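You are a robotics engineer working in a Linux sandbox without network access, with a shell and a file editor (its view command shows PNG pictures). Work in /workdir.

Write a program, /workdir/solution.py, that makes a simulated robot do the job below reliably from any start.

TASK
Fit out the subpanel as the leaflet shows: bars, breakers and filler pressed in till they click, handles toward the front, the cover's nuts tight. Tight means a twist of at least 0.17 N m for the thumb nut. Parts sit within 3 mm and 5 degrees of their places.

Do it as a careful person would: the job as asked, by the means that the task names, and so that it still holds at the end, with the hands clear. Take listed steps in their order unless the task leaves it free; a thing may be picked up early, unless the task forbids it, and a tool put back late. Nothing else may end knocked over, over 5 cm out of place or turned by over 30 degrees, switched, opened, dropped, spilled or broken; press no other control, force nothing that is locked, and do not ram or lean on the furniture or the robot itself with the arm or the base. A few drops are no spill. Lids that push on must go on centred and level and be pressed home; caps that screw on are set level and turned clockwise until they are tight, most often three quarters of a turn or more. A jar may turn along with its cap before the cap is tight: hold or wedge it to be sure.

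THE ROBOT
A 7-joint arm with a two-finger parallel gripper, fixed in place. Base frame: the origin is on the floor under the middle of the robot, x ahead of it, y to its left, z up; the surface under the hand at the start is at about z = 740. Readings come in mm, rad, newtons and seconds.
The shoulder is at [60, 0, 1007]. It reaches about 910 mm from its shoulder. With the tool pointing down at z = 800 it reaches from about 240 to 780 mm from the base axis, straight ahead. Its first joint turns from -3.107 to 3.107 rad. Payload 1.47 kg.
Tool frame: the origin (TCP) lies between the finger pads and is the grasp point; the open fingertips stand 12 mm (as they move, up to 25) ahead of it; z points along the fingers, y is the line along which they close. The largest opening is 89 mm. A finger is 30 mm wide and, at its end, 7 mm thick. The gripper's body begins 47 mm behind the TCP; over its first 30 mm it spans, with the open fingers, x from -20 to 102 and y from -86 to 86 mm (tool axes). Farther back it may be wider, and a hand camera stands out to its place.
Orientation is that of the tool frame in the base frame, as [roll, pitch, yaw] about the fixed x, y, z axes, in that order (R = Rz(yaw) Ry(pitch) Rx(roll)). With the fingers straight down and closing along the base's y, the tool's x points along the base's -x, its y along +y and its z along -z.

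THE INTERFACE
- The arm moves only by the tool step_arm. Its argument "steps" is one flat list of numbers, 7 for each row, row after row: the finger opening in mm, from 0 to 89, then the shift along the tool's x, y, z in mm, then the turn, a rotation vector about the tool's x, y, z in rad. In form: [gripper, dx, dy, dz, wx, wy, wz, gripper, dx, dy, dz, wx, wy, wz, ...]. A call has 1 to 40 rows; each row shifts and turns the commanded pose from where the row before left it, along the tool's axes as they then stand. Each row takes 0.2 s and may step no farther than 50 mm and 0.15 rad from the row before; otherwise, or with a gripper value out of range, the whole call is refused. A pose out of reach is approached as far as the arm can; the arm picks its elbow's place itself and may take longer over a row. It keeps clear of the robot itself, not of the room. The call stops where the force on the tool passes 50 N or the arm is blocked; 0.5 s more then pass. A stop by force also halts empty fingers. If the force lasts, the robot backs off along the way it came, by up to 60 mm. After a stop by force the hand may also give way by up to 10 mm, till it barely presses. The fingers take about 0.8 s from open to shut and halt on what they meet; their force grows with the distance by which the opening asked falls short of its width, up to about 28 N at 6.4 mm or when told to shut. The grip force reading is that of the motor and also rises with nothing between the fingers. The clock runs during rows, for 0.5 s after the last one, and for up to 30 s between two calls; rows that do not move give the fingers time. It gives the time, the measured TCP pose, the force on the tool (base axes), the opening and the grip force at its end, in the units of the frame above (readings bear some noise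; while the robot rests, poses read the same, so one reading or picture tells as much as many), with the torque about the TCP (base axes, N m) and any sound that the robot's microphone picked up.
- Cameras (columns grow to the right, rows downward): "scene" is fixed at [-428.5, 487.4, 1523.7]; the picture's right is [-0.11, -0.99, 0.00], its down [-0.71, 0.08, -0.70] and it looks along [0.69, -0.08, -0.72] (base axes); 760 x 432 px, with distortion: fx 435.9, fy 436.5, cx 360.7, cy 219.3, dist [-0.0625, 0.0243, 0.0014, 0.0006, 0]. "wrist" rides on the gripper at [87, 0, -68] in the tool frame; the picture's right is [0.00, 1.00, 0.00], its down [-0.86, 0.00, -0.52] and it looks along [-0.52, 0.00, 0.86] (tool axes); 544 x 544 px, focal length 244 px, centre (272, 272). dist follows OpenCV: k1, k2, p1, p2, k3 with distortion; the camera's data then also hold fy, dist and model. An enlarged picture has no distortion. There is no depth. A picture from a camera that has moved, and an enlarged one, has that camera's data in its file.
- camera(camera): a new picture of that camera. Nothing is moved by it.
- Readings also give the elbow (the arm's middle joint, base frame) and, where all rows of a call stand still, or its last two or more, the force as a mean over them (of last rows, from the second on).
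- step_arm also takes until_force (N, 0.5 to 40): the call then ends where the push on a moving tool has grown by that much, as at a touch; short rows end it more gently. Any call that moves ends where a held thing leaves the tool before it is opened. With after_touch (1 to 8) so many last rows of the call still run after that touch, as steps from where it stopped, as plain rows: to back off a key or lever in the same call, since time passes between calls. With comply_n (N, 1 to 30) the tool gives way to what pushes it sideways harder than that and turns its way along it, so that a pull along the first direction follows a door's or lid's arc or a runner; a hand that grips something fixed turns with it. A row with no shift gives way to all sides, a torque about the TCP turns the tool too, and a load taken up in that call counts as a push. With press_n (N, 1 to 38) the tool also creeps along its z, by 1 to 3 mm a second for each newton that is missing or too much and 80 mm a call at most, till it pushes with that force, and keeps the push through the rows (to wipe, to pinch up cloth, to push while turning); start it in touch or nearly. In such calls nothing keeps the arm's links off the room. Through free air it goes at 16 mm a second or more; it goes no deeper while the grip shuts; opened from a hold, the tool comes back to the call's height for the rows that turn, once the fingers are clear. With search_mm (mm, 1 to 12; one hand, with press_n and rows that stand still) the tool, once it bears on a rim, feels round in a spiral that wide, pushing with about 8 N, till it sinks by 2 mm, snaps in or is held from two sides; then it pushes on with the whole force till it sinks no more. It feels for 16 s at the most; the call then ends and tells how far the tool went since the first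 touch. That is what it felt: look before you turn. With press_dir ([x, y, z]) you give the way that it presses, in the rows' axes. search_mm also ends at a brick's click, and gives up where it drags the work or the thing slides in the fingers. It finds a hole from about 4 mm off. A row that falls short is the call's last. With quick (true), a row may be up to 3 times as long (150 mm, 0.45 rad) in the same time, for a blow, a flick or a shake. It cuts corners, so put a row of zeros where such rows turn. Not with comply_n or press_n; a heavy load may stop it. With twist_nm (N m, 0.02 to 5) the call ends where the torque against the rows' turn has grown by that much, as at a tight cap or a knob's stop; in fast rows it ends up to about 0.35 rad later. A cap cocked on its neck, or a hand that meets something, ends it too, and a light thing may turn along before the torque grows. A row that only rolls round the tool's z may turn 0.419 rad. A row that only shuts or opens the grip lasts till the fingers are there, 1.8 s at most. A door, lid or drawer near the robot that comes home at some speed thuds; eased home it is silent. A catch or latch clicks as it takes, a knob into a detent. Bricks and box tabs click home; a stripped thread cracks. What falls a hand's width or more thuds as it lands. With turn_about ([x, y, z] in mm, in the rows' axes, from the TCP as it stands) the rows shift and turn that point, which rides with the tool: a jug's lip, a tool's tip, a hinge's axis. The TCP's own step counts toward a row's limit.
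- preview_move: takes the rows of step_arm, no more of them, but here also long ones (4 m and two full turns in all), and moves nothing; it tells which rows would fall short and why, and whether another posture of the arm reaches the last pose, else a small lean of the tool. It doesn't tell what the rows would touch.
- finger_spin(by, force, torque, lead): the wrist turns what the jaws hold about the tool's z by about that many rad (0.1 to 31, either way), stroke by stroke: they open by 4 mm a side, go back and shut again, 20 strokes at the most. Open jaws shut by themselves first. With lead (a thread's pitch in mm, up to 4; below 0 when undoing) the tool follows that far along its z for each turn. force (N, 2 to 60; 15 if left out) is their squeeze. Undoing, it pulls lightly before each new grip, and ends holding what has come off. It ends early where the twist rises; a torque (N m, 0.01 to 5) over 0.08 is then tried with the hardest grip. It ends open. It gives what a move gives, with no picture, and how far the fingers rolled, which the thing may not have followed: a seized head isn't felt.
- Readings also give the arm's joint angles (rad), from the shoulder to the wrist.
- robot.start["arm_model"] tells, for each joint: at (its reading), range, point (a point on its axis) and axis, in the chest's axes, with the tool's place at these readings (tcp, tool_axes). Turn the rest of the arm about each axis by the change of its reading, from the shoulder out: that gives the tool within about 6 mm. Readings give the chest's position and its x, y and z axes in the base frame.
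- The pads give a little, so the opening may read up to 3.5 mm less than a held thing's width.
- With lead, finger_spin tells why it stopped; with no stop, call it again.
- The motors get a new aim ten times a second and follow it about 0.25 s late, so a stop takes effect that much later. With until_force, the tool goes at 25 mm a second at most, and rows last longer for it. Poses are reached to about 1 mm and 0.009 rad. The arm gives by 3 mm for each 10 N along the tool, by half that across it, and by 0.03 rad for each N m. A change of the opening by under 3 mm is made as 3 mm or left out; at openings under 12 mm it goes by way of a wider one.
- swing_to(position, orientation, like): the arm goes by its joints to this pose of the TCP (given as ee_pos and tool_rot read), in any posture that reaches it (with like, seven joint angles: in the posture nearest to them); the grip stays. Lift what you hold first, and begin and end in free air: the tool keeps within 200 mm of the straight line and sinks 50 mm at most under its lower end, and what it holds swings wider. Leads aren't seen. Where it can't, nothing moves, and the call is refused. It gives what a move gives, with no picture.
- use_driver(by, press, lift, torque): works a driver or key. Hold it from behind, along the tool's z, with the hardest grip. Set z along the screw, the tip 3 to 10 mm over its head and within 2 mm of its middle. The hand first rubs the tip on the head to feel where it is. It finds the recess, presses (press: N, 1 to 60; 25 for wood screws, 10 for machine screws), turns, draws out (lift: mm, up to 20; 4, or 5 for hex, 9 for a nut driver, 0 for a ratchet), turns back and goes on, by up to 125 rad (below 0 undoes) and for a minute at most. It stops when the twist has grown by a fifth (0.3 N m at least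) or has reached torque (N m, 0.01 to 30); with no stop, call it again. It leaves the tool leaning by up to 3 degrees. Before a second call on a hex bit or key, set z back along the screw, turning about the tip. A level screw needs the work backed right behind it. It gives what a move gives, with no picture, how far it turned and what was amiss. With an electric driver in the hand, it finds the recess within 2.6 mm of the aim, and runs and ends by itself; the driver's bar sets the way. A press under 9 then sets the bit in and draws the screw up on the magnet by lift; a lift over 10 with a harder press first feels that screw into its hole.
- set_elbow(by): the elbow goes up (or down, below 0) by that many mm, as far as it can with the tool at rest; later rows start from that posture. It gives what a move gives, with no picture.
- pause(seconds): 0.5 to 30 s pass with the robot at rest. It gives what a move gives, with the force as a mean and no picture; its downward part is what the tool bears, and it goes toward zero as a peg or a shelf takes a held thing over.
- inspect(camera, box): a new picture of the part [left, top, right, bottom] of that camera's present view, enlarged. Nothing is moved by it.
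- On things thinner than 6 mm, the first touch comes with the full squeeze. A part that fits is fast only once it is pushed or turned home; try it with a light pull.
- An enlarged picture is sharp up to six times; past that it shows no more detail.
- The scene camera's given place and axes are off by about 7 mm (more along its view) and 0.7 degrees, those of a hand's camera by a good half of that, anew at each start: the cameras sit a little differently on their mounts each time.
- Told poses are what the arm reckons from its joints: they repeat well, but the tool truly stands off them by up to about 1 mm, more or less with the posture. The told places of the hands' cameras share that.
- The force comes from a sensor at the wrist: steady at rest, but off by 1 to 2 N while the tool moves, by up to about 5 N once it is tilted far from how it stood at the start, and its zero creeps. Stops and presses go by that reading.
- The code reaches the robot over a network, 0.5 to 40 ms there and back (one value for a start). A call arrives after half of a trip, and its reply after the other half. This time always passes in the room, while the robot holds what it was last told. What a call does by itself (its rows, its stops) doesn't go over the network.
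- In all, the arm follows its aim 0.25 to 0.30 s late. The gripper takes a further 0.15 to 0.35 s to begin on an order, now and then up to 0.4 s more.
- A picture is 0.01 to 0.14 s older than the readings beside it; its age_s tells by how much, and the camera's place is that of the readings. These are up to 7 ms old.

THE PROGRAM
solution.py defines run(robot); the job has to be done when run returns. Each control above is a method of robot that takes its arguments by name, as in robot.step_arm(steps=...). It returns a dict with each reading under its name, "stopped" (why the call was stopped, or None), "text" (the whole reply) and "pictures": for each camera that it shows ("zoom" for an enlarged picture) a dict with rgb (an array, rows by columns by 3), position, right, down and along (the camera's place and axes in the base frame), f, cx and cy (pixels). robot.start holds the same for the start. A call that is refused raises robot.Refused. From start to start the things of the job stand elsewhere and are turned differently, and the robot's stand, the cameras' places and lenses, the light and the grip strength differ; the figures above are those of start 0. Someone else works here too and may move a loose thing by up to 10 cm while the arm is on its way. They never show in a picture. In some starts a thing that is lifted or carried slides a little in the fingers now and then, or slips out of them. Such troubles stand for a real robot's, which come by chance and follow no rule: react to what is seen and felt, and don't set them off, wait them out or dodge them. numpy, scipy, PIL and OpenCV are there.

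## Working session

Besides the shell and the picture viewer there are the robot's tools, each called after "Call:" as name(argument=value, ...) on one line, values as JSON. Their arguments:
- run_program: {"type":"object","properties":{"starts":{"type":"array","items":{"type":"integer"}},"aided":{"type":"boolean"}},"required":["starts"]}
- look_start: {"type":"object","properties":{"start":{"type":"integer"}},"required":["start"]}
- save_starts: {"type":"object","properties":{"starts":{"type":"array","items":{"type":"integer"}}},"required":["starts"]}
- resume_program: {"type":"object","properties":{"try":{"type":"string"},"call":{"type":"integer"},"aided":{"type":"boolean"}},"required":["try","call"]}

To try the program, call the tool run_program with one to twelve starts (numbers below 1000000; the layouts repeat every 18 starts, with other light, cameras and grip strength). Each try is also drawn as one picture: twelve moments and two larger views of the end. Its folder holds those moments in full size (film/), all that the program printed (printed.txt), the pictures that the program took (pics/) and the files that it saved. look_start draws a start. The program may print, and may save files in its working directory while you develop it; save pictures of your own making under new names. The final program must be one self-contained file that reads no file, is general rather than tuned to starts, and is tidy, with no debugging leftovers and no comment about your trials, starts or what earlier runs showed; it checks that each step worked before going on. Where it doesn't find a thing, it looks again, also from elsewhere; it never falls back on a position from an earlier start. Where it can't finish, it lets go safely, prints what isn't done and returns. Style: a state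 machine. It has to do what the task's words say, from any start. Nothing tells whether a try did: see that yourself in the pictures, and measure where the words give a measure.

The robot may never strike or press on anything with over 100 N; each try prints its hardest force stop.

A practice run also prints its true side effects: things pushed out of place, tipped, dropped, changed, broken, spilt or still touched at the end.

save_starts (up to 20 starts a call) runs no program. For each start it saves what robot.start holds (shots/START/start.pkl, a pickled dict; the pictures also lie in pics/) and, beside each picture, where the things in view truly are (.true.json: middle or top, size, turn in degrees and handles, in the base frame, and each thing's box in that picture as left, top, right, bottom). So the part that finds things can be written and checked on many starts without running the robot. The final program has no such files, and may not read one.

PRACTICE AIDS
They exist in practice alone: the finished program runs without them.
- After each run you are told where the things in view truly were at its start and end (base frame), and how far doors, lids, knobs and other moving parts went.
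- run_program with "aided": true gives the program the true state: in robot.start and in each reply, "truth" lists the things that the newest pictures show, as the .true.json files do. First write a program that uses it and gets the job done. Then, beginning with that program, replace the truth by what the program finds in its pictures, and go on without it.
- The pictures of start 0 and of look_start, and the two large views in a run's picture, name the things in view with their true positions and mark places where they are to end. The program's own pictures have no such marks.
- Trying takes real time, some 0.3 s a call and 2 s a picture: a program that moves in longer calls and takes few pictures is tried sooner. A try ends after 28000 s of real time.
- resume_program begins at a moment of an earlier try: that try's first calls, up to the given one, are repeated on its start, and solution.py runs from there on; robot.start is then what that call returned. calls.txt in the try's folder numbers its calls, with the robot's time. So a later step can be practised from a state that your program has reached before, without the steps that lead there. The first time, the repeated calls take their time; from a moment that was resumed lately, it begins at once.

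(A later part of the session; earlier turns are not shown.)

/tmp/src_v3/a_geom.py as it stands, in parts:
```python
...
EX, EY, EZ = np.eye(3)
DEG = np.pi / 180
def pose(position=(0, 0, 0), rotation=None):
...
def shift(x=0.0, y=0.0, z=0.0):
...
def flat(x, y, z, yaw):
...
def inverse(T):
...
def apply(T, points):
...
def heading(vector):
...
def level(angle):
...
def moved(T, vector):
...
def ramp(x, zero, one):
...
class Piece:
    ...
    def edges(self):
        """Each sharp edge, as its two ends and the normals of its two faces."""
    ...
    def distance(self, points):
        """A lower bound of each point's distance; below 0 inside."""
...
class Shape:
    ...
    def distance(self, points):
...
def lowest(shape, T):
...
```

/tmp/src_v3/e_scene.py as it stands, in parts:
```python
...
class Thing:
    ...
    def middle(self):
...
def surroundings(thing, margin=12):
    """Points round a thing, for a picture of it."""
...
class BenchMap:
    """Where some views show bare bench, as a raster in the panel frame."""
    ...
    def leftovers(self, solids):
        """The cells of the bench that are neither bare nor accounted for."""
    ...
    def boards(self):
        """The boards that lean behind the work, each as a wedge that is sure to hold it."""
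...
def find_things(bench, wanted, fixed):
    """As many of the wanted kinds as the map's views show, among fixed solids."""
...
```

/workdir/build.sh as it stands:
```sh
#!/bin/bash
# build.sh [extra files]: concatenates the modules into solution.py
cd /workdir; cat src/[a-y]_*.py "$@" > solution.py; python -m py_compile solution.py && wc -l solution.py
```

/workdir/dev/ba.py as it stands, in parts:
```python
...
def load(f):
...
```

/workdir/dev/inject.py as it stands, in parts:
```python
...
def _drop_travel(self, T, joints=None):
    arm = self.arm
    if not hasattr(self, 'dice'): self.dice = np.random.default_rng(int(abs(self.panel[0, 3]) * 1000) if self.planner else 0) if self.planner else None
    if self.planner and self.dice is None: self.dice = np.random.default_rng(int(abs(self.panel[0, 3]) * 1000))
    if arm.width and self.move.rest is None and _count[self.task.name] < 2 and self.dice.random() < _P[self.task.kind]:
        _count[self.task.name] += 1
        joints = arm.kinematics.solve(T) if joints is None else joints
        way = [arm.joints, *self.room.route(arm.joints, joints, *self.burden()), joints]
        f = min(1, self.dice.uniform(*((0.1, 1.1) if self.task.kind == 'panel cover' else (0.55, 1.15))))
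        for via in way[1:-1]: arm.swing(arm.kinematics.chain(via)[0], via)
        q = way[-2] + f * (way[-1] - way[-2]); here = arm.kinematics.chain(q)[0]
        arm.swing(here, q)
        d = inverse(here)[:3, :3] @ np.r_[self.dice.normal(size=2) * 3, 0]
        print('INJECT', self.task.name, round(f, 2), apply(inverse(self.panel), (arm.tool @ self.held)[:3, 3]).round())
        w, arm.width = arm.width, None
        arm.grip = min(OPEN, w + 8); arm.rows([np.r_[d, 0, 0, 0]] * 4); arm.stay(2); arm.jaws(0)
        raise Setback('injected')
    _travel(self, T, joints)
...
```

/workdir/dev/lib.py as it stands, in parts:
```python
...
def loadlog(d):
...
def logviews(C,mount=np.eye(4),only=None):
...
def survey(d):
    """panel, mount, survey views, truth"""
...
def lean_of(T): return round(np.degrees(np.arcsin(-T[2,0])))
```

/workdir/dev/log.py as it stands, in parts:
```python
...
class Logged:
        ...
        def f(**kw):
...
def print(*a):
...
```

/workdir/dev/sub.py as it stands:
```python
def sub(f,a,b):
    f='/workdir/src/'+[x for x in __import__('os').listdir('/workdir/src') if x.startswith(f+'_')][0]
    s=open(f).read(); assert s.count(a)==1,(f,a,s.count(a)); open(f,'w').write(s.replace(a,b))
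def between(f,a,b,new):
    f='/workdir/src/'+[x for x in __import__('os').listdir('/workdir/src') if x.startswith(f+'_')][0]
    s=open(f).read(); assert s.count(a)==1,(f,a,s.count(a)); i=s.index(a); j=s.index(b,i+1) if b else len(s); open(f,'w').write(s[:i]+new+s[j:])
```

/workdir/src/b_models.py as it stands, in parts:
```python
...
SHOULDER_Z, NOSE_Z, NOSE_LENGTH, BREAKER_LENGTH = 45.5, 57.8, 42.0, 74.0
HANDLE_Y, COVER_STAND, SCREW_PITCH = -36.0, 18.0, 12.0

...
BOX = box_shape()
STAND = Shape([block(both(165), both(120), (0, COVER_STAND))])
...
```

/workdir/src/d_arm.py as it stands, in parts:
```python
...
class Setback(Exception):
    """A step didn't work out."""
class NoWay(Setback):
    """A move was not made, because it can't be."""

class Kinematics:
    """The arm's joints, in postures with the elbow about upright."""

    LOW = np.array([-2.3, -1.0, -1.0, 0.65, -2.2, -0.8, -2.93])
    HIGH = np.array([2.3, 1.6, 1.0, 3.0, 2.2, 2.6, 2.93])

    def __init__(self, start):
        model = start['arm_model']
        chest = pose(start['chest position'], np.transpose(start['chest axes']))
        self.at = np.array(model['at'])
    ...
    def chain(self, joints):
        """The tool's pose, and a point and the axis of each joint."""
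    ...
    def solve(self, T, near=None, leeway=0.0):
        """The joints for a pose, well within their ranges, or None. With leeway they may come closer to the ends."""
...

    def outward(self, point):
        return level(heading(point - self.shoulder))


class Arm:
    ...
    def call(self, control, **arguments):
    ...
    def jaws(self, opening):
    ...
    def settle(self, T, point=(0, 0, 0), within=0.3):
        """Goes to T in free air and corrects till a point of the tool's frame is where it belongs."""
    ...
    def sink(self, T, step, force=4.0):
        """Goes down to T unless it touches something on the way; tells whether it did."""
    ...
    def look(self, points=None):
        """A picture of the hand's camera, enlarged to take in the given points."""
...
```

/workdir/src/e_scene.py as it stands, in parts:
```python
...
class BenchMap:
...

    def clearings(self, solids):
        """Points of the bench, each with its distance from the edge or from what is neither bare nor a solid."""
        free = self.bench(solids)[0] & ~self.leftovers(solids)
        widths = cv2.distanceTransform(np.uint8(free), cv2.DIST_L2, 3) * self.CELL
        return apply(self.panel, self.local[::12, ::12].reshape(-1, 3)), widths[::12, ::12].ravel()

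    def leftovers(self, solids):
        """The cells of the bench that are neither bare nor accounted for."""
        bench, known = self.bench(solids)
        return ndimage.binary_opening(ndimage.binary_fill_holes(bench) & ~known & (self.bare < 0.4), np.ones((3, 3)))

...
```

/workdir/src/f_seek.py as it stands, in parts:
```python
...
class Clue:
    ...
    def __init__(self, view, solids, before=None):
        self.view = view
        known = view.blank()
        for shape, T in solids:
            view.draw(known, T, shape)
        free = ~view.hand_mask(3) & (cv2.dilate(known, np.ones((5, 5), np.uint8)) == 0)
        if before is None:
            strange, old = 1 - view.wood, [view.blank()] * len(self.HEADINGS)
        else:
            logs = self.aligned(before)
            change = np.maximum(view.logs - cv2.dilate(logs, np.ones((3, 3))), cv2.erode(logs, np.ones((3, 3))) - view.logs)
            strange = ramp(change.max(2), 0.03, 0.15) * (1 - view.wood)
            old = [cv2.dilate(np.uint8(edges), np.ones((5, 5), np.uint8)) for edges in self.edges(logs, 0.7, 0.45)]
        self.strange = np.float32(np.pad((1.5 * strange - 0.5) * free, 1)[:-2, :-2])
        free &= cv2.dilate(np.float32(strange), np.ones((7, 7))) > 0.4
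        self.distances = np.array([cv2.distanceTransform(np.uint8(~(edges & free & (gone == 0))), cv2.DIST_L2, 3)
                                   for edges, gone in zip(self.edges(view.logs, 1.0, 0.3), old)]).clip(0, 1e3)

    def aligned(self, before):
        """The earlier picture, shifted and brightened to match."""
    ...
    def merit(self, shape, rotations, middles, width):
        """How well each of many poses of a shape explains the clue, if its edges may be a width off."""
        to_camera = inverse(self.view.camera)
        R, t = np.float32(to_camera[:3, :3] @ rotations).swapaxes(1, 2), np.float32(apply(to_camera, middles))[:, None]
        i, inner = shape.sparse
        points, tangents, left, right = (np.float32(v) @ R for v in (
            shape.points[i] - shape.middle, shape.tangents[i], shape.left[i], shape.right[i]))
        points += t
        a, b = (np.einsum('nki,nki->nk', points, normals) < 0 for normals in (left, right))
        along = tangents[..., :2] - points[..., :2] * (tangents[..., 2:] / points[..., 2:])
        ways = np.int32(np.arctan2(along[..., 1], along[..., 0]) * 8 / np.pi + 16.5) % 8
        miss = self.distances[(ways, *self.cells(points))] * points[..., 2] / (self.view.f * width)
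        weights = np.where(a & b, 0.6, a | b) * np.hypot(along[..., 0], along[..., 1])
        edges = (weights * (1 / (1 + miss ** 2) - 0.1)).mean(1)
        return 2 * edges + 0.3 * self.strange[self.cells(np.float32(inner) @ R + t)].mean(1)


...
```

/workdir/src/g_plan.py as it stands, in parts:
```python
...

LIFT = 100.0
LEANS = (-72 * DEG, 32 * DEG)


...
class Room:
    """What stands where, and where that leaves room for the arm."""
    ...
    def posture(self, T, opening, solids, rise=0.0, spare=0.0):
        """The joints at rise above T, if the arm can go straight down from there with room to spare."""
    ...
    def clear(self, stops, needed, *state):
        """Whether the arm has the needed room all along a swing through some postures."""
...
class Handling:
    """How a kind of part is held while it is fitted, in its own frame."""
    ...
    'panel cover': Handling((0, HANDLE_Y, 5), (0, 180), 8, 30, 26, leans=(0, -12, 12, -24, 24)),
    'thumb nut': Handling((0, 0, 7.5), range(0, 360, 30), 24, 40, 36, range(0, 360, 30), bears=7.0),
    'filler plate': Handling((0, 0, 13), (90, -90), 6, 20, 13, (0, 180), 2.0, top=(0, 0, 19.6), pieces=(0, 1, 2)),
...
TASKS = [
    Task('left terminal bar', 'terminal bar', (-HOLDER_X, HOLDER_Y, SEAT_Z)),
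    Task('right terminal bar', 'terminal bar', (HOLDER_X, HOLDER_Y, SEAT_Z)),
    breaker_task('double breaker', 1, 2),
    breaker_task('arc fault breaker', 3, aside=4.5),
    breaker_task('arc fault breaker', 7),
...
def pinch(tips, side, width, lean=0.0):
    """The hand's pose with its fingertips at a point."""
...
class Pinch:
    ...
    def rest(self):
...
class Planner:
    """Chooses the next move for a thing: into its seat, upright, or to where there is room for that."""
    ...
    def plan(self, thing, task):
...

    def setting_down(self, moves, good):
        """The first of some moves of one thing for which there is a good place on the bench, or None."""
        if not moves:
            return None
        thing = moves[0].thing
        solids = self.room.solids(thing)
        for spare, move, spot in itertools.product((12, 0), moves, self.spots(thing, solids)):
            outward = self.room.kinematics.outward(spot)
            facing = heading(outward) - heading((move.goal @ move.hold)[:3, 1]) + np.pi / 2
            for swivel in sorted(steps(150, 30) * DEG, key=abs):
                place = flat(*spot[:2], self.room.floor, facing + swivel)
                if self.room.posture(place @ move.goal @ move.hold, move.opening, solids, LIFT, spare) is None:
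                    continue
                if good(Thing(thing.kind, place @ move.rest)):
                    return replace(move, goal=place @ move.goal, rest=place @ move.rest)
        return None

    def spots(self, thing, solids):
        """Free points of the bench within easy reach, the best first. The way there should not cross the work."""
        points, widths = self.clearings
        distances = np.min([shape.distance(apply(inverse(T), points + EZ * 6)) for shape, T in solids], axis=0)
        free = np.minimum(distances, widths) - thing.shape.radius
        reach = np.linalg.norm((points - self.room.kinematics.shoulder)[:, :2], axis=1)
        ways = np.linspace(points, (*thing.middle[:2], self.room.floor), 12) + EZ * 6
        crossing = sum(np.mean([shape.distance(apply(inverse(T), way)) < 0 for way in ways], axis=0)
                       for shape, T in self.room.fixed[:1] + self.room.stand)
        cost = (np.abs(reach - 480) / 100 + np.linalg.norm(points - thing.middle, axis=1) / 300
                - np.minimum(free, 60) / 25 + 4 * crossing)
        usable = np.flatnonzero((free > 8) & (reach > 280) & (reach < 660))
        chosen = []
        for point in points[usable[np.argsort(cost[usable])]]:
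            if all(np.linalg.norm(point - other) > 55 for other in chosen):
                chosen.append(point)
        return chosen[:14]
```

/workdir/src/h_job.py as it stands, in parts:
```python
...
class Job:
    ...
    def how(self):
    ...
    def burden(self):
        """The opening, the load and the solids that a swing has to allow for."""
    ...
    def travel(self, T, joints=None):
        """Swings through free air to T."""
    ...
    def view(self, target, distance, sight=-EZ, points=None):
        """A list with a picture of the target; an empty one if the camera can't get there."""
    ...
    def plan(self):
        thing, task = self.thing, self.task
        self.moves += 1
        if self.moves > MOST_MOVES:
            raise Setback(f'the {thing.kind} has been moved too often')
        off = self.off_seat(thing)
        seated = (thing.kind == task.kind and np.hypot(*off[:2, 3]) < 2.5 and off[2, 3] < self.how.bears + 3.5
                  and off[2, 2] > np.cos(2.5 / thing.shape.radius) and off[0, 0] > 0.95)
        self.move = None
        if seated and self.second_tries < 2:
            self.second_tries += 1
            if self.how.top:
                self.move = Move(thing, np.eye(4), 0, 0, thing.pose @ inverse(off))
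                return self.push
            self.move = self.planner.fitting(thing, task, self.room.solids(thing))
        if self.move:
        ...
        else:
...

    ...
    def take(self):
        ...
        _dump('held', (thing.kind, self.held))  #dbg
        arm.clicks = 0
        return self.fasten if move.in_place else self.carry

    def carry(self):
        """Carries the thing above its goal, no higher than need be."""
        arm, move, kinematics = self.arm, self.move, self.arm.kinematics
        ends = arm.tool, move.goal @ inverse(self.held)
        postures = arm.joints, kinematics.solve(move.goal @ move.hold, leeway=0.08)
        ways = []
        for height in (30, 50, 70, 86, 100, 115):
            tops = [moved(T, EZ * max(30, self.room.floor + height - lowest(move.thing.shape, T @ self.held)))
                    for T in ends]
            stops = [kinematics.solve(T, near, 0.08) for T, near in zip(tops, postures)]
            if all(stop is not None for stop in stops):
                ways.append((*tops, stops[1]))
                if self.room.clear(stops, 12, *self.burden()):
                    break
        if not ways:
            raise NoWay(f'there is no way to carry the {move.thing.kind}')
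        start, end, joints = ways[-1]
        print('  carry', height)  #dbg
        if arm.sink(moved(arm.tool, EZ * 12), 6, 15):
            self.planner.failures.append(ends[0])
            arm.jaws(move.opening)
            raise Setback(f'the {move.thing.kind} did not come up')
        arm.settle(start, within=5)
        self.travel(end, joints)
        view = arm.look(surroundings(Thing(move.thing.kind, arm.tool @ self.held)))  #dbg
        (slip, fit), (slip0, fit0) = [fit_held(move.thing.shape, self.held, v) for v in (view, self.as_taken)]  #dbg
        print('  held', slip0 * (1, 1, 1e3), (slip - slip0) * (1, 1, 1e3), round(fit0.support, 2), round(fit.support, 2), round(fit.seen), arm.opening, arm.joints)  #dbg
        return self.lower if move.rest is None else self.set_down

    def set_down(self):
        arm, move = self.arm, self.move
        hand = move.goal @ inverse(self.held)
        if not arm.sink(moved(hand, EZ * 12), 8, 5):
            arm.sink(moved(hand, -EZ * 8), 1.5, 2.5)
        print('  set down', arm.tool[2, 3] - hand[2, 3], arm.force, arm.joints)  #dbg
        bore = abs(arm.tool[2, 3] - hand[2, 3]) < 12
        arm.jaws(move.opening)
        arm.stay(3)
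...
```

```bash
cd /workdir && python - <<'E'
import sys; sys.path.insert(0,'dev')
from sub import *
# E: seek
sub('f','''                                   for edges, gone in zip(self.edges(view.logs, 1.0, 0.3), old)]).clip(0, 1e3)
''','''                                   for edges, gone in zip(self.edges(view.logs, 1.0, 0.3), old)]).clip(0, 1e3)
        self.distances[:, 0, 0] = 1e3
''')
sub('f','''        points += t
''','''        points += t
        points[..., 2] = np.maximum(points[..., 2], 40)
''')
sub('f','''np.where(a & b, 0.6, a | b) * np.hypot(along[..., 0], along[..., 1])''','''np.where(a & b, 0.6, a | b) * np.minimum(np.hypot(along[..., 0], along[..., 1]), 1.3)''')
# edge map
between('e','''    def clearings(self, solids):''','''    def leftovers(self''','''    def depths(self, cells):
        """How far each cell lies within a region."""
        return cv2.distanceTransform(np.uint8(np.pad(cells, 1)), cv2.DIST_L2, 3)[1:-1, 1:-1] * self.CELL

    def clearings(self, solids):
        """Points of the bench, each with its distance from what is neither bare nor a solid, and from the edge."""
        bench = self.bench(solids)[0]
        widths, inland = self.depths(bench & ~self.leftovers(solids)), self.depths(ndimage.binary_fill_holes(bench))
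        return (apply(self.panel, self.local[::6, ::6].reshape(-1, 3)),
                widths[::6, ::6].ravel(), inland[::6, ::6].ravel())

''')
# A
between('g','''    def setting_down(self, moves, good):''',None,'''    def setting_down(self, moves, good):
        """The first of some moves of one thing for which there is a good place on the bench, or None."""
        if not moves:
            return None
        thing, kinematics = moves[0].thing, self.room.kinematics
        solids = self.room.solids(thing)
        spots = self.spots(thing, solids)

        @lru_cache(maxsize=None)
        def places(i):
            start, options = kinematics.solve(moves[i].hand), []
            for (cost, spot), yaw in itertools.product(spots, np.arange(0, 360, 30) * DEG):
                place = flat(*spot[:2], self.room.floor, heading(self.panel[:3, 0]) + yaw)
                joints = kinematics.solve(place @ moves[i].goal @ moves[i].hold)
                if joints is not None:
                    options.append((cost + kinematics.effort(start, joints), place))
            return [place for _, place in sorted(options, key=lambda option: option[0])]

        for spare, (i, move) in itertools.product((12, 0), enumerate(moves)):
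            for place in places(i):
                if self.room.posture(place @ move.goal @ move.hold, move.opening, solids, LIFT, spare) is None:
                    continue
                if good(Thing(thing.kind, place @ move.rest)):
                    return replace(move, goal=place @ move.goal, rest=place @ move.rest)
        return None

    def spots(self, thing, solids):
        """Free points of the bench within easy reach and well away from its edge, each with a cost, the best first.
        The way there should not cross the work."""
        points, widths, inland = self.clearings
        distances = np.min([shape.distance(apply(inverse(T), points + EZ * 6)) for shape, T in solids], axis=0)
        free = np.minimum(distances, widths) - thing.shape.radius
        reach = np.linalg.norm((points - self.room.kinematics.shoulder)[:, :2], axis=1)
        ways = np.linspace(points, (*thing.middle[:2], self.room.floor), 12) + EZ * 6
        crossing = sum(np.mean([shape.distance(apply(inverse(T), way)) < 0 for way in ways], axis=0)
                       for shape, T in self.room.fixed[:1] + self.room.stand)
        cost = (np.abs(reach - 480) / 100 + np.linalg.norm(points - thing.middle, axis=1) / 300
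                - np.minimum(free, 60) / 25 + 4 * crossing + 3 * ramp(inland, INLAND, 40))
        usable = np.flatnonzero((free > 8) & (reach > 280) & (reach < 660))
        chosen = []
        for i in usable[np.argsort(cost[usable])]:
            if len(chosen) < 14 and all(np.linalg.norm(points[i] - other) > 55 for _, other in chosen):
                chosen.append((cost[i], points[i]))
        return chosen

    def inland_shift(self, joints, middle, *burden):
        """The clear, level shift that takes a held thing farthest from the bench's edge, if it is near that."""
        points, _, inland = self.clearings
        kinematics = self.room.kinematics
        T = kinematics.chain(joints)[0]
        shifts = (points - middle) * (1, 1, 0)
        lengths = np.linalg.norm(shifts, axis=1)
        gains = np.minimum(inland, INLAND) - inland[lengths.argmin()] - 0.3 * lengths
        needed = min(5, self.room.spare(joints, *burden))
        for i in sorted(np.flatnonzero((gains > 10) & (lengths < 100)), key=lambda i: -gains[i]):
            goal = kinematics.solve(moved(T, shifts[i]), joints)
            if goal is not None and self.room.clear([joints, goal], needed, *burden) and \\
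                    self.room.spare(goal, *burden) >= needed:
                return shifts[i]
        return None
''')
sub('g','LIFT = 100.0\n','LIFT = 100.0\nINLAND = 130.0      # from this far within the edge of the bench, what falls stays on it\n')
sub('g',"Handling((0, 0, 7.5), range(0, 360, 30), 24","Handling((0, 0, 5), range(0, 360, 30), 24")
sub('d','''    def outward(self, point):''','''    def straight(self, start, goal):
        """Postures from one to another, so many that a tool that tilts keeps to the line between them; or None."""
        a, b = self.chain(start)[0], self.chain(goal)[0]
        way = np.linspace(start, goal, 9)
        tilt = np.linalg.norm(np.diff([self.chain(joints)[0][:3, 2] for joints in way], axis=0), axis=1).sum()
        shares = np.linspace(0, 1, 2 + int(tilt / 0.45))[1:-1]
        vias = [self.solve(pose(a[:3, 3] + share * (b - a)[:3, 3], self.chain(joints)[0][:3, :3]), joints, LEEWAY)
                for share, joints in zip(shares, start + np.outer(shares, goal - start))]
        return None if any(via is None for via in vias) else [start, *vias, goal]

    @staticmethod
    def effort(start, goal):
        """How much the wrist has to turn between two postures, and how cramped it is in the second."""
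        return (np.abs(goal - start) @ (0, 0, 0.5, 0, 0.3, 0, 0.4)
                + ramp(abs(goal[6]), 2.3, 2.9) + ramp(abs(goal[4]), 1.5, 2.2) + 2 * ramp(abs(goal[5]), 0.45, 0.1))

    def outward(self, point):''')
sub('d','''class Kinematics:
''','''LEEWAY = 0.08       # by which a joint may pass the range that plans keep to


class Kinematics:
''')
between('h','''        arm.clicks = 0
        return self.fasten if move.in_place else self.carry''','''        view = arm.look(surroundings(Thing(move.thing.kind''','''        arm.clicks = 0
        return self.fasten if move.in_place else self.lift

    def lift(self):
        """Lifts the thing a little and, while it is still low, takes it away from the edge of the bench."""
        arm, move = self.arm, self.move
        start = arm.tool
        if arm.sink(moved(start, EZ * 22), 6, 15):
            self.planner.failures.append(start)
            arm.jaws(move.opening)
            raise Setback(f'the {move.thing.kind} did not come up')
        change = self.planner.inland_shift(arm.joints, move.thing.middle, *self.burden())
        if change is not None:
            print('  inland', change)  #dbg
            arm.settle(moved(arm.tool, change), within=5)
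        return self.carry

    def carry(self):
        """Carries the thing above its goal, no higher than need be."""
        arm, move, kinematics = self.arm, self.move, self.arm.kinematics
        ends = arm.tool, move.goal @ inverse(self.held)
        postures = arm.joints, kinematics.solve(move.goal @ move.hold, leeway=LEEWAY)
        ways = []
        for height in (28, 40, 55, 70, 84, 96, 106, 120):
            rises = [self.room.floor + height - lowest(move.thing.shape, T @ self.held) for T in ends]
            tops = [moved(T, EZ * rise) for T, rise in zip(ends, np.maximum(rises, (0, 25)))]
            stops = [kinematics.solve(T, near, LEEWAY) for T, near in zip(tops, postures)]
            if all(stop is not None for stop in stops):
                stops = kinematics.straight(*stops) or stops
                ways.append((tops, stops))
                if self.room.clear(stops, 10, *self.burden()):
                    break
        if not ways:
            raise NoWay(f'there is no way to carry the {move.thing.kind}')
        tops, stops = ways[-1]
        print('  carry', height, len(stops), np.round(stops[-1] - stops[0], 1))  #dbg
        arm.settle(tops[0], within=5)
        for joints in stops[1:-1]:
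            self.travel(kinematics.chain(joints)[0], joints)
        self.travel(tops[1], stops[-1])
''')
between('h','''        arm = self.arm
        arm.width = None
        for _ in range(5):''','''        tight = ''','''        arm, height = self.arm, self.height()
        arm.width = None
        for _ in range(8):
            arm.call('finger_spin', by=5 * np.pi, force=20, torque=0.3, lead=THREAD_PITCH)
            print('  spin', self.height(), arm.force, arm.opening, arm.stopped, arm.joints)  #dbg
            if arm.stopped:
                break
            height = max(0.5, height - 2.5 * THREAD_PITCH)
            tips = apply(self.move.goal, self.how.tips + EZ * height)
            arm.settle(pinch(tips, level(heading(arm.tool[:3, 0])), self.how.width), within=1)
''')
sub('b','HANDLE_Y, COVER_STAND, SCREW_PITCH = -36.0, 18.0, 12.0','HANDLE_Y, COVER_STAND, SCREW_PITCH, THREAD_PITCH = -36.0, 18.0, 12.0, 1.0')
sub('h','if seated and self.second_tries < 2:','if seated and self.second_tries < 3:')
E
cat > /tmp/p.py <<'E'
exec(open('/workdir/dev/lib.py').read())
W=[t.kind for t in TASKS]; ims=[]
for d in sys.argv[1:]:
    C=loadlog(d)
    if d[:3]>'015':
        P,M=pickle.load(open(glob.glob(f'/workdir/runs/{d}/ref*.pkl')[0],'rb'))[:2]; n=min(int(f.split('plan')[1][:-4]) for f in glob.glob(f'runs/{d}/plan*'))
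        V=logviews(C,M,[i for i,c in enumerate(C) if c[0]=='camera' and i<=n][-9:])
    else: P,M,V,truth=survey(d)
    B=BenchMap(P,V); K=Kinematics(C[0][2]); room=Room(K)
    room.floor=P[2,3]; room.fixed=[(BOX,P)]; room.boards=B.boards(); room.loose=find_things(B,W,room.fixed+room.boards)
    room.stand=[(STAND, moved(t.pose, -EZ * COVER_STAND)) for t in room.loose if t.kind == 'panel cover']
    pl=Planner(room,P,np.random.default_rng(0)); pl.clearings=B.clearings(room.solids()); out=[]
    if len(room.loose)<12: print(d,len(V),"MISSING",Counter(W)-Counter(t.kind for t in room.loose)); continue
    inl=lambda p:round(pl.clearings[2][np.linalg.norm((pl.clearings[0]-p)[:,:2],axis=1).argmin()])
    for task in TASKS:
        th=min((t for t in room.loose if t.kind==task.kind),key=lambda t:not t.upright)
        for k in range(5):
            t0=time.time(); m=pl.plan(th,task); dt=time.time()-t0
            if not m: out.append(f'{task.name}: NO PLAN {dt:.1f} r={np.linalg.norm((th.middle-room.kinematics.shoulder)[:2]):.0f}'); break
            held=inverse(m.hold); bur=(m.width,(m.thing.shape,held),room.solids(m.thing))
            T=moved(m.hand,EZ*22); q=K.solve(T,K.solve(m.hand),LEEWAY); ch=pl.inland_shift(q,m.thing.middle,*bur)
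            if ch is not None: T=moved(T,ch); q=K.solve(T,q,LEEWAY)
            ends=T,m.goal@m.hold; post=q,K.solve(ends[1]); ok=False
            for height in (28, 40, 55, 70, 84, 96, 106, 120):
                rises=[room.floor+height-lowest(m.thing.shape,T@held) for T in ends]
                tops=[moved(T,EZ*r) for T,r in zip(ends,np.maximum(rises,(0,25)))]
                stops=[K.solve(T,n,LEEWAY) for T,n in zip(tops,post)]
                if all(s is not None for s in stops):
                    stops=K.straight(*stops) or stops
                    if room.clear(stops,10,*bur): ok=True; break
            s=f"{task.name[:6]}{'' if m.thing is th else ' OTHER'} in {inl(m.thing.middle)}{'' if ch is None else '>%d'%inl(m.thing.middle+ch)} h{height}{'' if ok else '!'}"
            if m.rest is None:
                if inl(m.thing.middle)<100 or not ok: out.append(s+' F')
                break
            out.append(s+f" lean {lean_of(m.hand)}>{lean_of(m.goal@m.hold)} to {apply(inverse(P),m.rest[:3,3])[:2].round()} in {inl(m.rest[:3,3])} legs {len(stops)-1} dq7 {post[1][6]-post[0][6]:.1f} q567 {post[1][4:].round(1)} {dt:.0f}s")
            m.thing.pose=m.rest
        room.loose.remove(th); room.fixed.append((th.shape,P@shift(*task.seat)))
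    print(d,*out,sep='\n   ',flush=True)
E
./build.sh dev/log.py dev/inject.py; (timeout 560 python /tmp/p.py 021_start8 021_start14 012_start0 > /tmp/p1.txt 2>&1 &); timeout 560 python /tmp/p.py 021_start2 021_start3 012_start4; cat /tmp/p1.txt
```

```text
2353 solution.pyTraceback (most recent call last):
  File "/tmp/p.py", line 18, in <module>
    t0=time.time(); m=pl.plan(th,task); dt=time.time()-t0
                      ~~~~~~~^^^^^^^^^
  File "/workdir/src/g_plan.py", line 286, in plan
    flips = list(itertools.islice(flips, 8))
  File "/workdir/src/g_plan.py", line 285, in <genexpr>
    flips = (flip for flip in self.grips(thing, True, []) if self.setting_down([flip], fits))
                                                             ~~~~~~~~~~~~~~~~~^^^^^^^^^^^^^^
  File "/workdir/src/g_plan.py", line 417, in setting_down
    for place in places(i):
                 ~~~~~~^^^
  File "/workdir/src/g_plan.py", line 413, in places
    options.append((cost + kinematics.effort(start, joints), place))
                           ~~~~~~~~~~~~~~~~~^^^^^^^^^^^^^^^
  File "/workdir/src/d_arm.py", line 89, in effort
    return (np.abs(goal - start) @ (0, 0, 0.5, 0, 0.3, 0, 0.4)
                   ~~~~~^~~~~~~
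TypeError: unsupported operand type(s) for -: 'float' and 'NoneType'
```

```bash
cd /workdir && python - <<'E'
import sys; sys.path.insert(0,'dev')
from sub import *
sub('g','options.append((cost + kinematics.effort(start, joints), place))','options.append((cost + kinematics.effort(joints if start is None else start, joints), place))')
E
./build.sh dev/log.py dev/inject.py; (timeout 560 python /tmp/p.py 021_start8 021_start14 012_start0 > /tmp/p1.txt 2>&1 &); timeout 560 python /tmp/p.py 021_start2 021_start3 012_start4; cat /tmp/p1.txt
```

```text
2353 solution.py
021_start2
   left t in 79>107 h84 lean 0>0 to [501. -97.] in 138 legs 1 dq7 0.2 q567 [0.  0.7 0.2] 5s
   left t in 134 h55 lean -60>21 to [ 505. -105.] in 134 legs 3 dq7 2.2 q567 [-0.1  1.3 -0.2] 1s
   right  in 91 h96 lean 0>0 to [ 513. -101.] in 124 legs 1 dq7 -0.4 q567 [0.  0.7 1.8] 10s
   right  in 134 h40 lean 15>-59 to [ 505. -105.] in 134 legs 3 dq7 0.3 q567 [ 0.7  1.6 -2.4] 1s
   single in 263 h55 lean 25>-65 to [265. -30.] in 205 legs 4 dq7 -0.2 q567 [ 0.7  1.7 -2.6] 2s
   left t in 33>122 h96 F
   right  in 79>107 h84 F
021_start3
   left t in 79>93 h84 lean 0>0 to [ 528. -116.] in 110 legs 1 dq7 -0.5 q567 [-0.   0.9  1.7] 6s
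   left t in 122 h55 lean -55>26 to [ 520. -120.] in 122 legs 3 dq7 0.9 q567 [0.4 1.4 0.9] 1s
   right  in 79 h84 lean -60>14 to [ 520. -120.] in 122 legs 5 dq7 -1.0 q567 [0.3 0.7 1.9] 1s
   double in 210 h28 lean -10>-10 to [ 520. -120.] in 122 legs 1 dq7 0.1 q567 [ 0.1  0.6 -0.5] 12s
   ground in 178 h55 lean 25>-65 to [385. -60.] in 179 legs 3 dq7 -1.9 q567 [ 0.8  1.7 -2.4] 1s
   single in 224 h84 lean 20>-64 to [370. -45.] in 193 legs 1 dq7 1.6 q567 [-0.8  1.9  2.3] 1s
   right  in 36>136 h96 F
   filler in 64>136 h106 F
012_start4
   left t in 91 h84 lean 0>0 to [ 520. -120.] in 122 legs 1 dq7 0.4 q567 [ 0.   0.8 -2.2] 2s
   right  in 33>107 h84 F
   single in 196 h84 lean 25>-65 to [ 520. -120.] in 122 legs 3 dq7 -5.0 q567 [ 0.9  1.7 -2.3] 1s
   single in 205 h55 lean 25>-65 to [265.  60.] in 253 legs 4 dq7 0.5 q567 [ 1.2  1.2 -2.3] 1s
   right  in 33>121 h84 F
021_start8
   left t in 62>119 h96 lean 15>-59 to [ 445. -120.] in 119 legs 4 dq7 -0.5 q567 [ 0.8  1.5 -2.5] 1s
   right  in 79 h84 lean 0>0 to [ 441. -112.] in 134 legs 1 dq7 0.1 q567 [-0.   0.7  0.3] 5s
   right  in 119 h40 lean -60>21 to [ 445. -120.] in 119 legs 4 dq7 1.0 q567 [-0.7  0.4 -1.5] 1s
   arc fa in 267 h84 lean 0>0 to [ 478. -120.] in 119 legs 1 dq7 0.1 q567 [-0.   0.7  0.8] 16s
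   arc fa in 119 h55 lean 25>-65 to [ 445. -120.] in 119 legs 4 dq7 -1.0 q567 [ 0.8  1.6 -2.5] 2s
   left t in 91>134 h106 F
   right  in 48>76 h84 F
021_start14
   left t in 53>96 h84 F
   right  in 67 h84 lean -60>21 to [ 460. -105.] in 134 legs 5 dq7 -1.3 q567 [0.6 0.6 1.4] 1s
   ground in 76>134 h106 F
   left t in 96>138 h96 F
   right  in 53>138 h96 F
   filler in 167 h28 lean 0>0 to [ 250. -105.] in 138 legs 1 dq7 -0.3 q567 [-0.   0.6  1.4] 4s
012_start0
   left t in 79 h84 lean 0>0 to [ 520. -129.] in 107 legs 1 dq7 -0.1 q567 [-0.   0.6 -2.4] 5s
   left t in 122 h55 lean -55>26 to [ 520. -120.] in 122 legs 4 dq7 -1.5 q567 [0.7 0.7 1.1] 1s
   right  in 91 h84 lean 0>0 to [ 512. -116.] in 122 legs 1 dq7 0.1 q567 [-0.   0.7 -0.3] 8s
   right  in 122 h55 lean -60>21 to [ 520. -120.] in 122 legs 4 dq7 1.6 q567 [-0.4  0.9 -0.9] 1s
   double in 239 h55 lean 10>-69 to [505.  30.] in 138 legs 3 dq7 -0.6 q567 [-1.   1.5  2.3] 3s
   left t in 76>134 h106 F
   right  in 48>136 h96 F
```

```bash
cd /workdir && ./build.sh dev/log.py && cp -r src /tmp/src_v4
```

```text
2329 solution.py
```

Call:
run_program(starts=[0,4,8,13,14,15,16,17])

```text
start 0: the program ran to its end; ended at 1641 s after 964 calls; force stops 0; side effects: none; picture: runs/022_start0/film.png
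truly, at the start (base frame, mm): panel cover middle [74.0, 633.0, 769.0], turned -135.0 degrees; terminal bar middle [148.0, 359.0, 745.0], turned -155.0 degrees; terminal bar middle [234.0, 305.0, 745.0], turned -97.0 degrees; double breaker middle [624.0, 235.0, 765.0], turned 19.0 degrees; arc fault breaker middle [368.0, 241.0, 774.0], turned -63.0 degrees; single breaker middle [558.0, 291.0, 774.0], turned -34.0 degrees; ground fault breaker middle [522.0, 158.0, 774.0], turned -51.0 degrees; single breaker middle [429.0, 201.0, 774.0], turned -23.0 degrees; arc fault breaker middle [523.0, 390.0, 774.0], turned -58.0 degrees; filler plate middle [547.0, 104.0, 750.0], turned 153.0 degrees; thumb nut middle [292.0, 180.0, 747.0], turned 8.0 degrees; thumb nut middle [409.0, 114.0, 747.0], turned -67.0 degrees
truly, at the end (base frame, mm): panel cover middle [304.0, 446.0, 821.0], turned -45.0 degrees; double breaker middle [269.0, 518.0, 797.0], turned -45.0 degrees; arc fault breaker middle [295.0, 491.0, 796.0], turned -45.0 degrees; single breaker middle [349.0, 437.0, 796.0], turned -45.0 degrees; ground fault breaker middle [331.0, 455.0, 796.0], turned -45.0 degrees; single breaker middle [313.0, 473.0, 796.0], turned -45.0 degrees; arc fault breaker middle [367.0, 419.0, 797.0], turned -45.0 degrees; filler plate middle [386.0, 401.0, 817.0], turned 135.0 degrees; thumb nut middle [210.0, 525.0, 819.0], turned 26.0 degrees; thumb nut middle [384.0, 351.0, 819.0], turned -55.0 degrees; subpanel leaflet middle [370.0, 777.0, 873.0], turned -44.0 degrees
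The subpanel is fitted out.
cpu 55 calls 965 pics 180

start 4: the program ran to its end; ended at 1515 s after 883 calls; force stops 0; side effects: none; picture: runs/022_start4/film.png
truly, at the start (base frame, mm): panel cover middle [145.0, 704.0, 769.0], turned -135.0 degrees; terminal bar middle [155.0, 447.0, 749.0], turned -50.0 degrees; terminal bar middle [302.0, 376.0, 749.0], turned -58.0 degrees; double breaker middle [699.0, 260.0, 774.0], turned -60.0 degrees; arc fault breaker middle [441.0, 304.0, 774.0], turned -62.0 degrees; single breaker middle [675.0, 389.0, 752.0], turned 46.0 degrees; ground fault breaker middle [590.0, 223.0, 774.0], turned -45.0 degrees; single breaker middle [553.0, 290.0, 752.0], turned 22.0 degrees; arc fault breaker middle [580.0, 429.0, 774.0], turned -54.0 degrees; filler plate middle [641.0, 186.0, 750.0], turned -57.0 degrees; thumb nut middle [360.0, 236.0, 747.0], turned -102.0 degrees; thumb nut middle [473.0, 242.0, 747.0], turned -28.0 degrees
truly, at the end (base frame, mm): panel cover middle [375.0, 516.0, 821.0], turned -45.0 degrees; double breaker middle [339.0, 588.0, 796.0], turned -45.0 degrees; arc fault breaker middle [366.0, 562.0, 796.0], turned -45.0 degrees; single breaker middle [420.0, 508.0, 796.0], turned -45.0 degrees; ground fault breaker middle [402.0, 526.0, 796.0], turned -45.0 degrees; single breaker middle [384.0, 544.0, 796.0], turned -45.0 degrees; arc fault breaker middle [438.0, 490.0, 796.0], turned -45.0 degrees; filler plate middle [457.0, 471.0, 817.0], turned -45.0 degrees; thumb nut middle [281.0, 596.0, 819.0], turned -94.0 degrees; thumb nut middle [455.0, 422.0, 819.0], turned -33.0 degrees; subpanel leaflet middle [459.0, 844.0, 873.0], turned -52.0 degrees
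The subpanel is fitted out.
cpu 47 calls 884 pics 165

start 8: the program ran to its end; ended at 1638 s after 970 calls; force stops 0; side effects: none; picture: runs/022_start8/film.png
truly, at the start (base frame, mm): panel cover middle [145.0, 633.0, 769.0], turned -135.0 degrees; terminal bar middle [211.0, 360.0, 745.0], turned -58.0 degrees; terminal bar middle [290.0, 295.0, 745.0], turned 40.0 degrees; double breaker middle [709.0, 263.0, 774.0], turned -28.0 degrees; arc fault breaker middle [485.0, 248.0, 774.0], turned -42.0 degrees; single breaker middle [650.0, 328.0, 774.0], turned -61.0 degrees; ground fault breaker middle [620.0, 170.0, 774.0], turned -77.0 degrees; single breaker middle [573.0, 223.0, 774.0], turned -52.0 degrees; arc fault breaker middle [541.0, 342.0, 752.0], turned -12.0 degrees; filler plate middle [722.0, 95.0, 750.0], turned -15.0 degrees; thumb nut middle [305.0, 244.0, 747.0], turned -79.0 degrees; thumb nut middle [470.0, 139.0, 747.0], turned -31.0 degrees
truly, at the end (base frame, mm): panel cover middle [374.0, 446.0, 821.0], turned -45.0 degrees; double breaker middle [339.0, 518.0, 796.0], turned -45.0 degrees; arc fault breaker middle [366.0, 491.0, 796.0], turned -45.0 degrees; single breaker middle [420.0, 437.0, 796.0], turned -45.0 degrees; ground fault breaker middle [402.0, 455.0, 796.0], turned -45.0 degrees; single breaker middle [384.0, 473.0, 796.0], turned -45.0 degrees; arc fault breaker middle [438.0, 419.0, 796.0], turned -45.0 degrees; filler plate middle [457.0, 401.0, 817.0], turned -45.0 degrees; thumb nut middle [281.0, 525.0, 819.0], turned -147.0 degrees; thumb nut middle [455.0, 351.0, 819.0], turned -22.0 degrees; subpanel leaflet middle [436.0, 749.0, 873.0], turned -41.0 degrees
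The subpanel is fitted out.
cpu 59 calls 971 pics 176

start 13: the program ran to its end; ended at 1799 s after 1072 calls; force stops 1, the hardest at 50 N; side effects: none; picture: runs/022_start13/film.png
truly, at the start (base frame, mm): panel cover middle [251.0, 598.0, 769.0], turned -135.0 degrees; terminal bar middle [365.0, 311.0, 749.0], turned -26.0 degrees; terminal bar middle [423.0, 212.0, 745.0], turned 102.0 degrees; double breaker middle [848.0, 198.0, 774.0], turned -57.0 degrees; arc fault breaker middle [581.0, 236.0, 752.0], turned -69.0 degrees; single breaker middle [747.0, 289.0, 774.0], turned -35.0 degrees; ground fault breaker middle [698.0, 143.0, 774.0], turned -53.0 degrees; single breaker middle [604.0, 146.0, 774.0], turned -43.0 degrees; arc fault breaker middle [679.0, 339.0, 774.0], turned -45.0 degrees; filler plate middle [733.0, 62.0, 750.0], turned 28.0 degrees; thumb nut middle [660.0, 199.0, 747.0], turned -67.0 degrees; thumb nut middle [555.0, 62.0, 747.0], turned 128.0 degrees
truly, at the end (base frame, mm): panel cover middle [480.0, 411.0, 821.0], turned -45.0 degrees; double breaker middle [446.0, 482.0, 797.0], turned -45.0 degrees; arc fault breaker middle [544.0, 384.0, 796.0], turned -45.0 degrees; single breaker middle [526.0, 402.0, 796.0], turned -45.0 degrees; ground fault breaker middle [508.0, 420.0, 796.0], turned -45.0 degrees; single breaker middle [490.0, 437.0, 796.0], turned -45.0 degrees; arc fault breaker middle [472.0, 455.0, 796.0], turned -45.0 degrees; filler plate middle [563.0, 366.0, 817.0], turned 135.0 degrees; thumb nut middle [561.0, 316.0, 819.0], turned -81.0 degrees; thumb nut middle [387.0, 490.0, 819.0], turned 148.0 degrees; subpanel leaflet middle [568.0, 730.0, 873.0], turned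 -33.0 degrees
The subpanel is fitted out.
cpu 86 calls 1073 pics 192

start 14: the program ran to its end; ended at 1656 s after 1116 calls; force stops 0; side effects: none; picture: runs/022_start14/film.png
truly, at the start (base frame, mm): panel cover middle [145.0, 704.0, 769.0], turned -135.0 degrees; terminal bar middle [158.0, 450.0, 749.0], turned -75.0 degrees; terminal bar middle [336.0, 304.0, 745.0], turned -129.0 degrees; double breaker middle [697.0, 233.0, 774.0], turned -32.0 degrees; arc fault breaker middle [478.0, 300.0, 774.0], turned -52.0 degrees; single breaker middle [646.0, 380.0, 774.0], turned -48.0 degrees; ground fault breaker middle [491.0, 164.0, 774.0], turned -37.0 degrees; single breaker middle [576.0, 243.0, 774.0], turned -33.0 degrees; arc fault breaker middle [573.0, 406.0, 774.0], turned -17.0 degrees; filler plate middle [455.0, 340.0, 750.0], turned -51.0 degrees; thumb nut middle [385.0, 235.0, 747.0], turned 38.0 degrees; thumb nut middle [444.0, 230.0, 747.0], turned -57.0 degrees
truly, at the end (base frame, mm): panel cover middle [145.0, 704.0, 769.0], turned -135.0 degrees; terminal bar middle [293.0, 513.0, 771.0], turned -45.0 degrees; terminal bar middle [371.0, 435.0, 771.0], turned -45.0 degrees; double breaker middle [339.0, 588.0, 796.0], turned -45.0 degrees; arc fault breaker middle [366.0, 562.0, 796.0], turned -45.0 degrees; single breaker middle [636.0, 106.0, 774.0], turned -75.0 degrees; ground fault breaker middle [491.0, 164.0, 774.0], turned -37.0 degrees; single breaker middle [576.0, 243.0, 774.0], turned -33.0 degrees; arc fault breaker middle [595.0, 502.0, 758.0], turned -135.0 degrees; filler plate middle [455.0, 340.0, 750.0], turned -51.0 degrees; thumb nut middle [385.0, 235.0, 747.0], turned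 38.0 degrees; thumb nut middle [444.0, 230.0, 747.0], turned -57.0 degrees; subpanel leaflet middle [458.0, 827.0, 873.0], turned -31.0 degrees
Not done: arc fault breaker in slot 7, single breaker in slot 4, ground fault breaker in slot 5, single breaker in slot 6, cover, left thumb nut, right thumb nut, filler in slot 8
cpu 369 calls 1117 pics 302

start 15: the program ran to its end; ended at 1746 s after 1028 calls; force stops 0; side effects: none; picture: runs/022_start15/film.png
truly, at the start (base frame, mm): panel cover middle [145.0, 633.0, 769.0], turned -135.0 degrees; terminal bar middle [226.0, 346.0, 749.0], turned -72.0 degrees; terminal bar middle [317.0, 290.0, 749.0], turned -47.0 degrees; double breaker middle [722.0, 250.0, 765.0], turned -84.0 degrees; arc fault breaker middle [454.0, 239.0, 774.0], turned -56.0 degrees; single breaker middle [645.0, 336.0, 774.0], turned -47.0 degrees; ground fault breaker middle [507.0, 87.0, 774.0], turned -15.0 degrees; single breaker middle [564.0, 199.0, 752.0], turned -44.0 degrees; arc fault breaker middle [608.0, 374.0, 774.0], turned -36.0 degrees; filler plate middle [580.0, 31.0, 750.0], turned -169.0 degrees; thumb nut middle [357.0, 211.0, 747.0], turned 29.0 degrees; thumb nut middle [384.0, 157.0, 747.0], turned 44.0 degrees
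truly, at the end (base frame, mm): panel cover middle [374.0, 446.0, 821.0], turned -45.0 degrees; double breaker middle [339.0, 517.0, 797.0], turned -45.0 degrees; arc fault breaker middle [366.0, 491.0, 796.0], turned -45.0 degrees; single breaker middle [384.0, 473.0, 796.0], turned -45.0 degrees; ground fault breaker middle [402.0, 455.0, 796.0], turned -45.0 degrees; single breaker middle [420.0, 437.0, 796.0], turned -45.0 degrees; arc fault breaker middle [438.0, 419.0, 796.0], turned -45.0 degrees; filler plate middle [457.0, 401.0, 817.0], turned -45.0 degrees; thumb nut middle [455.0, 351.0, 819.0], turned 49.0 degrees; thumb nut middle [281.0, 525.0, 819.0], turned 76.0 degrees; subpanel leaflet middle [516.0, 730.0, 873.0], turned -43.0 degrees
The subpanel is fitted out.
cpu 92 calls 1029 pics 210

start 16: the program ran to its end; ended at 1860 s after 1115 calls; force stops 0; side effects: none; picture: runs/022_start16/film.png
truly, at the start (base frame, mm): panel cover middle [216.0, 562.0, 769.0], turned -135.0 degrees; terminal bar middle [244.0, 347.0, 749.0], turned -62.0 degrees; terminal bar middle [367.0, 259.0, 749.0], turned -45.0 degrees; double breaker middle [754.0, 181.0, 765.0], turned -48.0 degrees; arc fault breaker middle [564.0, 180.0, 774.0], turned -71.0 degrees; single breaker middle [686.0, 223.0, 774.0], turned -45.0 degrees; ground fault breaker middle [723.0, 78.0, 774.0], turned -52.0 degrees; single breaker middle [607.0, 120.0, 774.0], turned -42.0 degrees; arc fault breaker middle [675.0, 279.0, 774.0], turned -40.0 degrees; filler plate middle [586.0, 10.0, 750.0], turned -133.0 degrees; thumb nut middle [481.0, 111.0, 747.0], turned -31.0 degrees; thumb nut middle [523.0, 93.0, 747.0], turned -42.0 degrees
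truly, at the end (base frame, mm): panel cover middle [446.0, 375.0, 821.0], turned -45.0 degrees; double breaker middle [410.0, 447.0, 796.0], turned -45.0 degrees; arc fault breaker middle [437.0, 420.0, 796.0], turned -45.0 degrees; single breaker middle [491.0, 366.0, 796.0], turned -46.0 degrees; ground fault breaker middle [473.0, 384.0, 796.0], turned -46.0 degrees; single breaker middle [455.0, 402.0, 796.0], turned -45.0 degrees; arc fault breaker middle [509.0, 348.0, 796.0], turned -45.0 degrees; filler plate middle [528.0, 329.0, 817.0], turned -45.0 degrees; thumb nut middle [351.0, 455.0, 819.0], turned 6.0 degrees; thumb nut middle [525.0, 281.0, 819.0], turned -21.0 degrees; subpanel leaflet middle [556.0, 690.0, 873.0], turned -57.0 degrees
The subpanel is fitted out.
cpu 91 calls 1116 pics 225

start 17: the program ran to its end; ended at 1429 s after 837 calls; force stops 0; side effects: none; picture: runs/022_start17/film.png
truly, at the start (base frame, mm): panel cover middle [123.0, 716.0, 769.0], turned 12.0 degrees; terminal bar middle [190.0, 474.0, 749.0], turned -11.0 degrees; terminal bar middle [285.0, 336.0, 745.0], turned 134.0 degrees; double breaker middle [707.0, 316.0, 774.0], turned -22.0 degrees; arc fault breaker middle [463.0, 321.0, 774.0], turned -40.0 degrees; single breaker middle [654.0, 372.0, 774.0], turned -40.0 degrees; ground fault breaker middle [565.0, 208.0, 774.0], turned -45.0 degrees; single breaker middle [558.0, 344.0, 774.0], turned -44.0 degrees; arc fault breaker middle [594.0, 450.0, 774.0], turned -13.0 degrees; filler plate middle [633.0, 177.0, 750.0], turned -3.0 degrees; thumb nut middle [480.0, 248.0, 747.0], turned -120.0 degrees; thumb nut middle [402.0, 213.0, 747.0], turned -63.0 degrees
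truly, at the end (base frame, mm): panel cover middle [375.0, 516.0, 821.0], turned -45.0 degrees; double breaker middle [339.0, 588.0, 796.0], turned -45.0 degrees; arc fault breaker middle [366.0, 562.0, 796.0], turned -45.0 degrees; single breaker middle [420.0, 508.0, 796.0], turned -45.0 degrees; ground fault breaker middle [402.0, 525.0, 796.0], turned -45.0 degrees; single breaker middle [384.0, 544.0, 796.0], turned -45.0 degrees; arc fault breaker middle [438.0, 489.0, 796.0], turned -45.0 degrees; filler plate middle [457.0, 471.0, 817.0], turned -45.0 degrees; thumb nut middle [455.0, 422.0, 819.0], turned -127.0 degrees; thumb nut middle [281.0, 596.0, 819.0], turned -42.0 degrees; subpanel leaflet middle [500.0, 808.0, 873.0], turned -56.0 degrees
The subpanel is fitted out.
cpu 49 calls 838 pics 153
```

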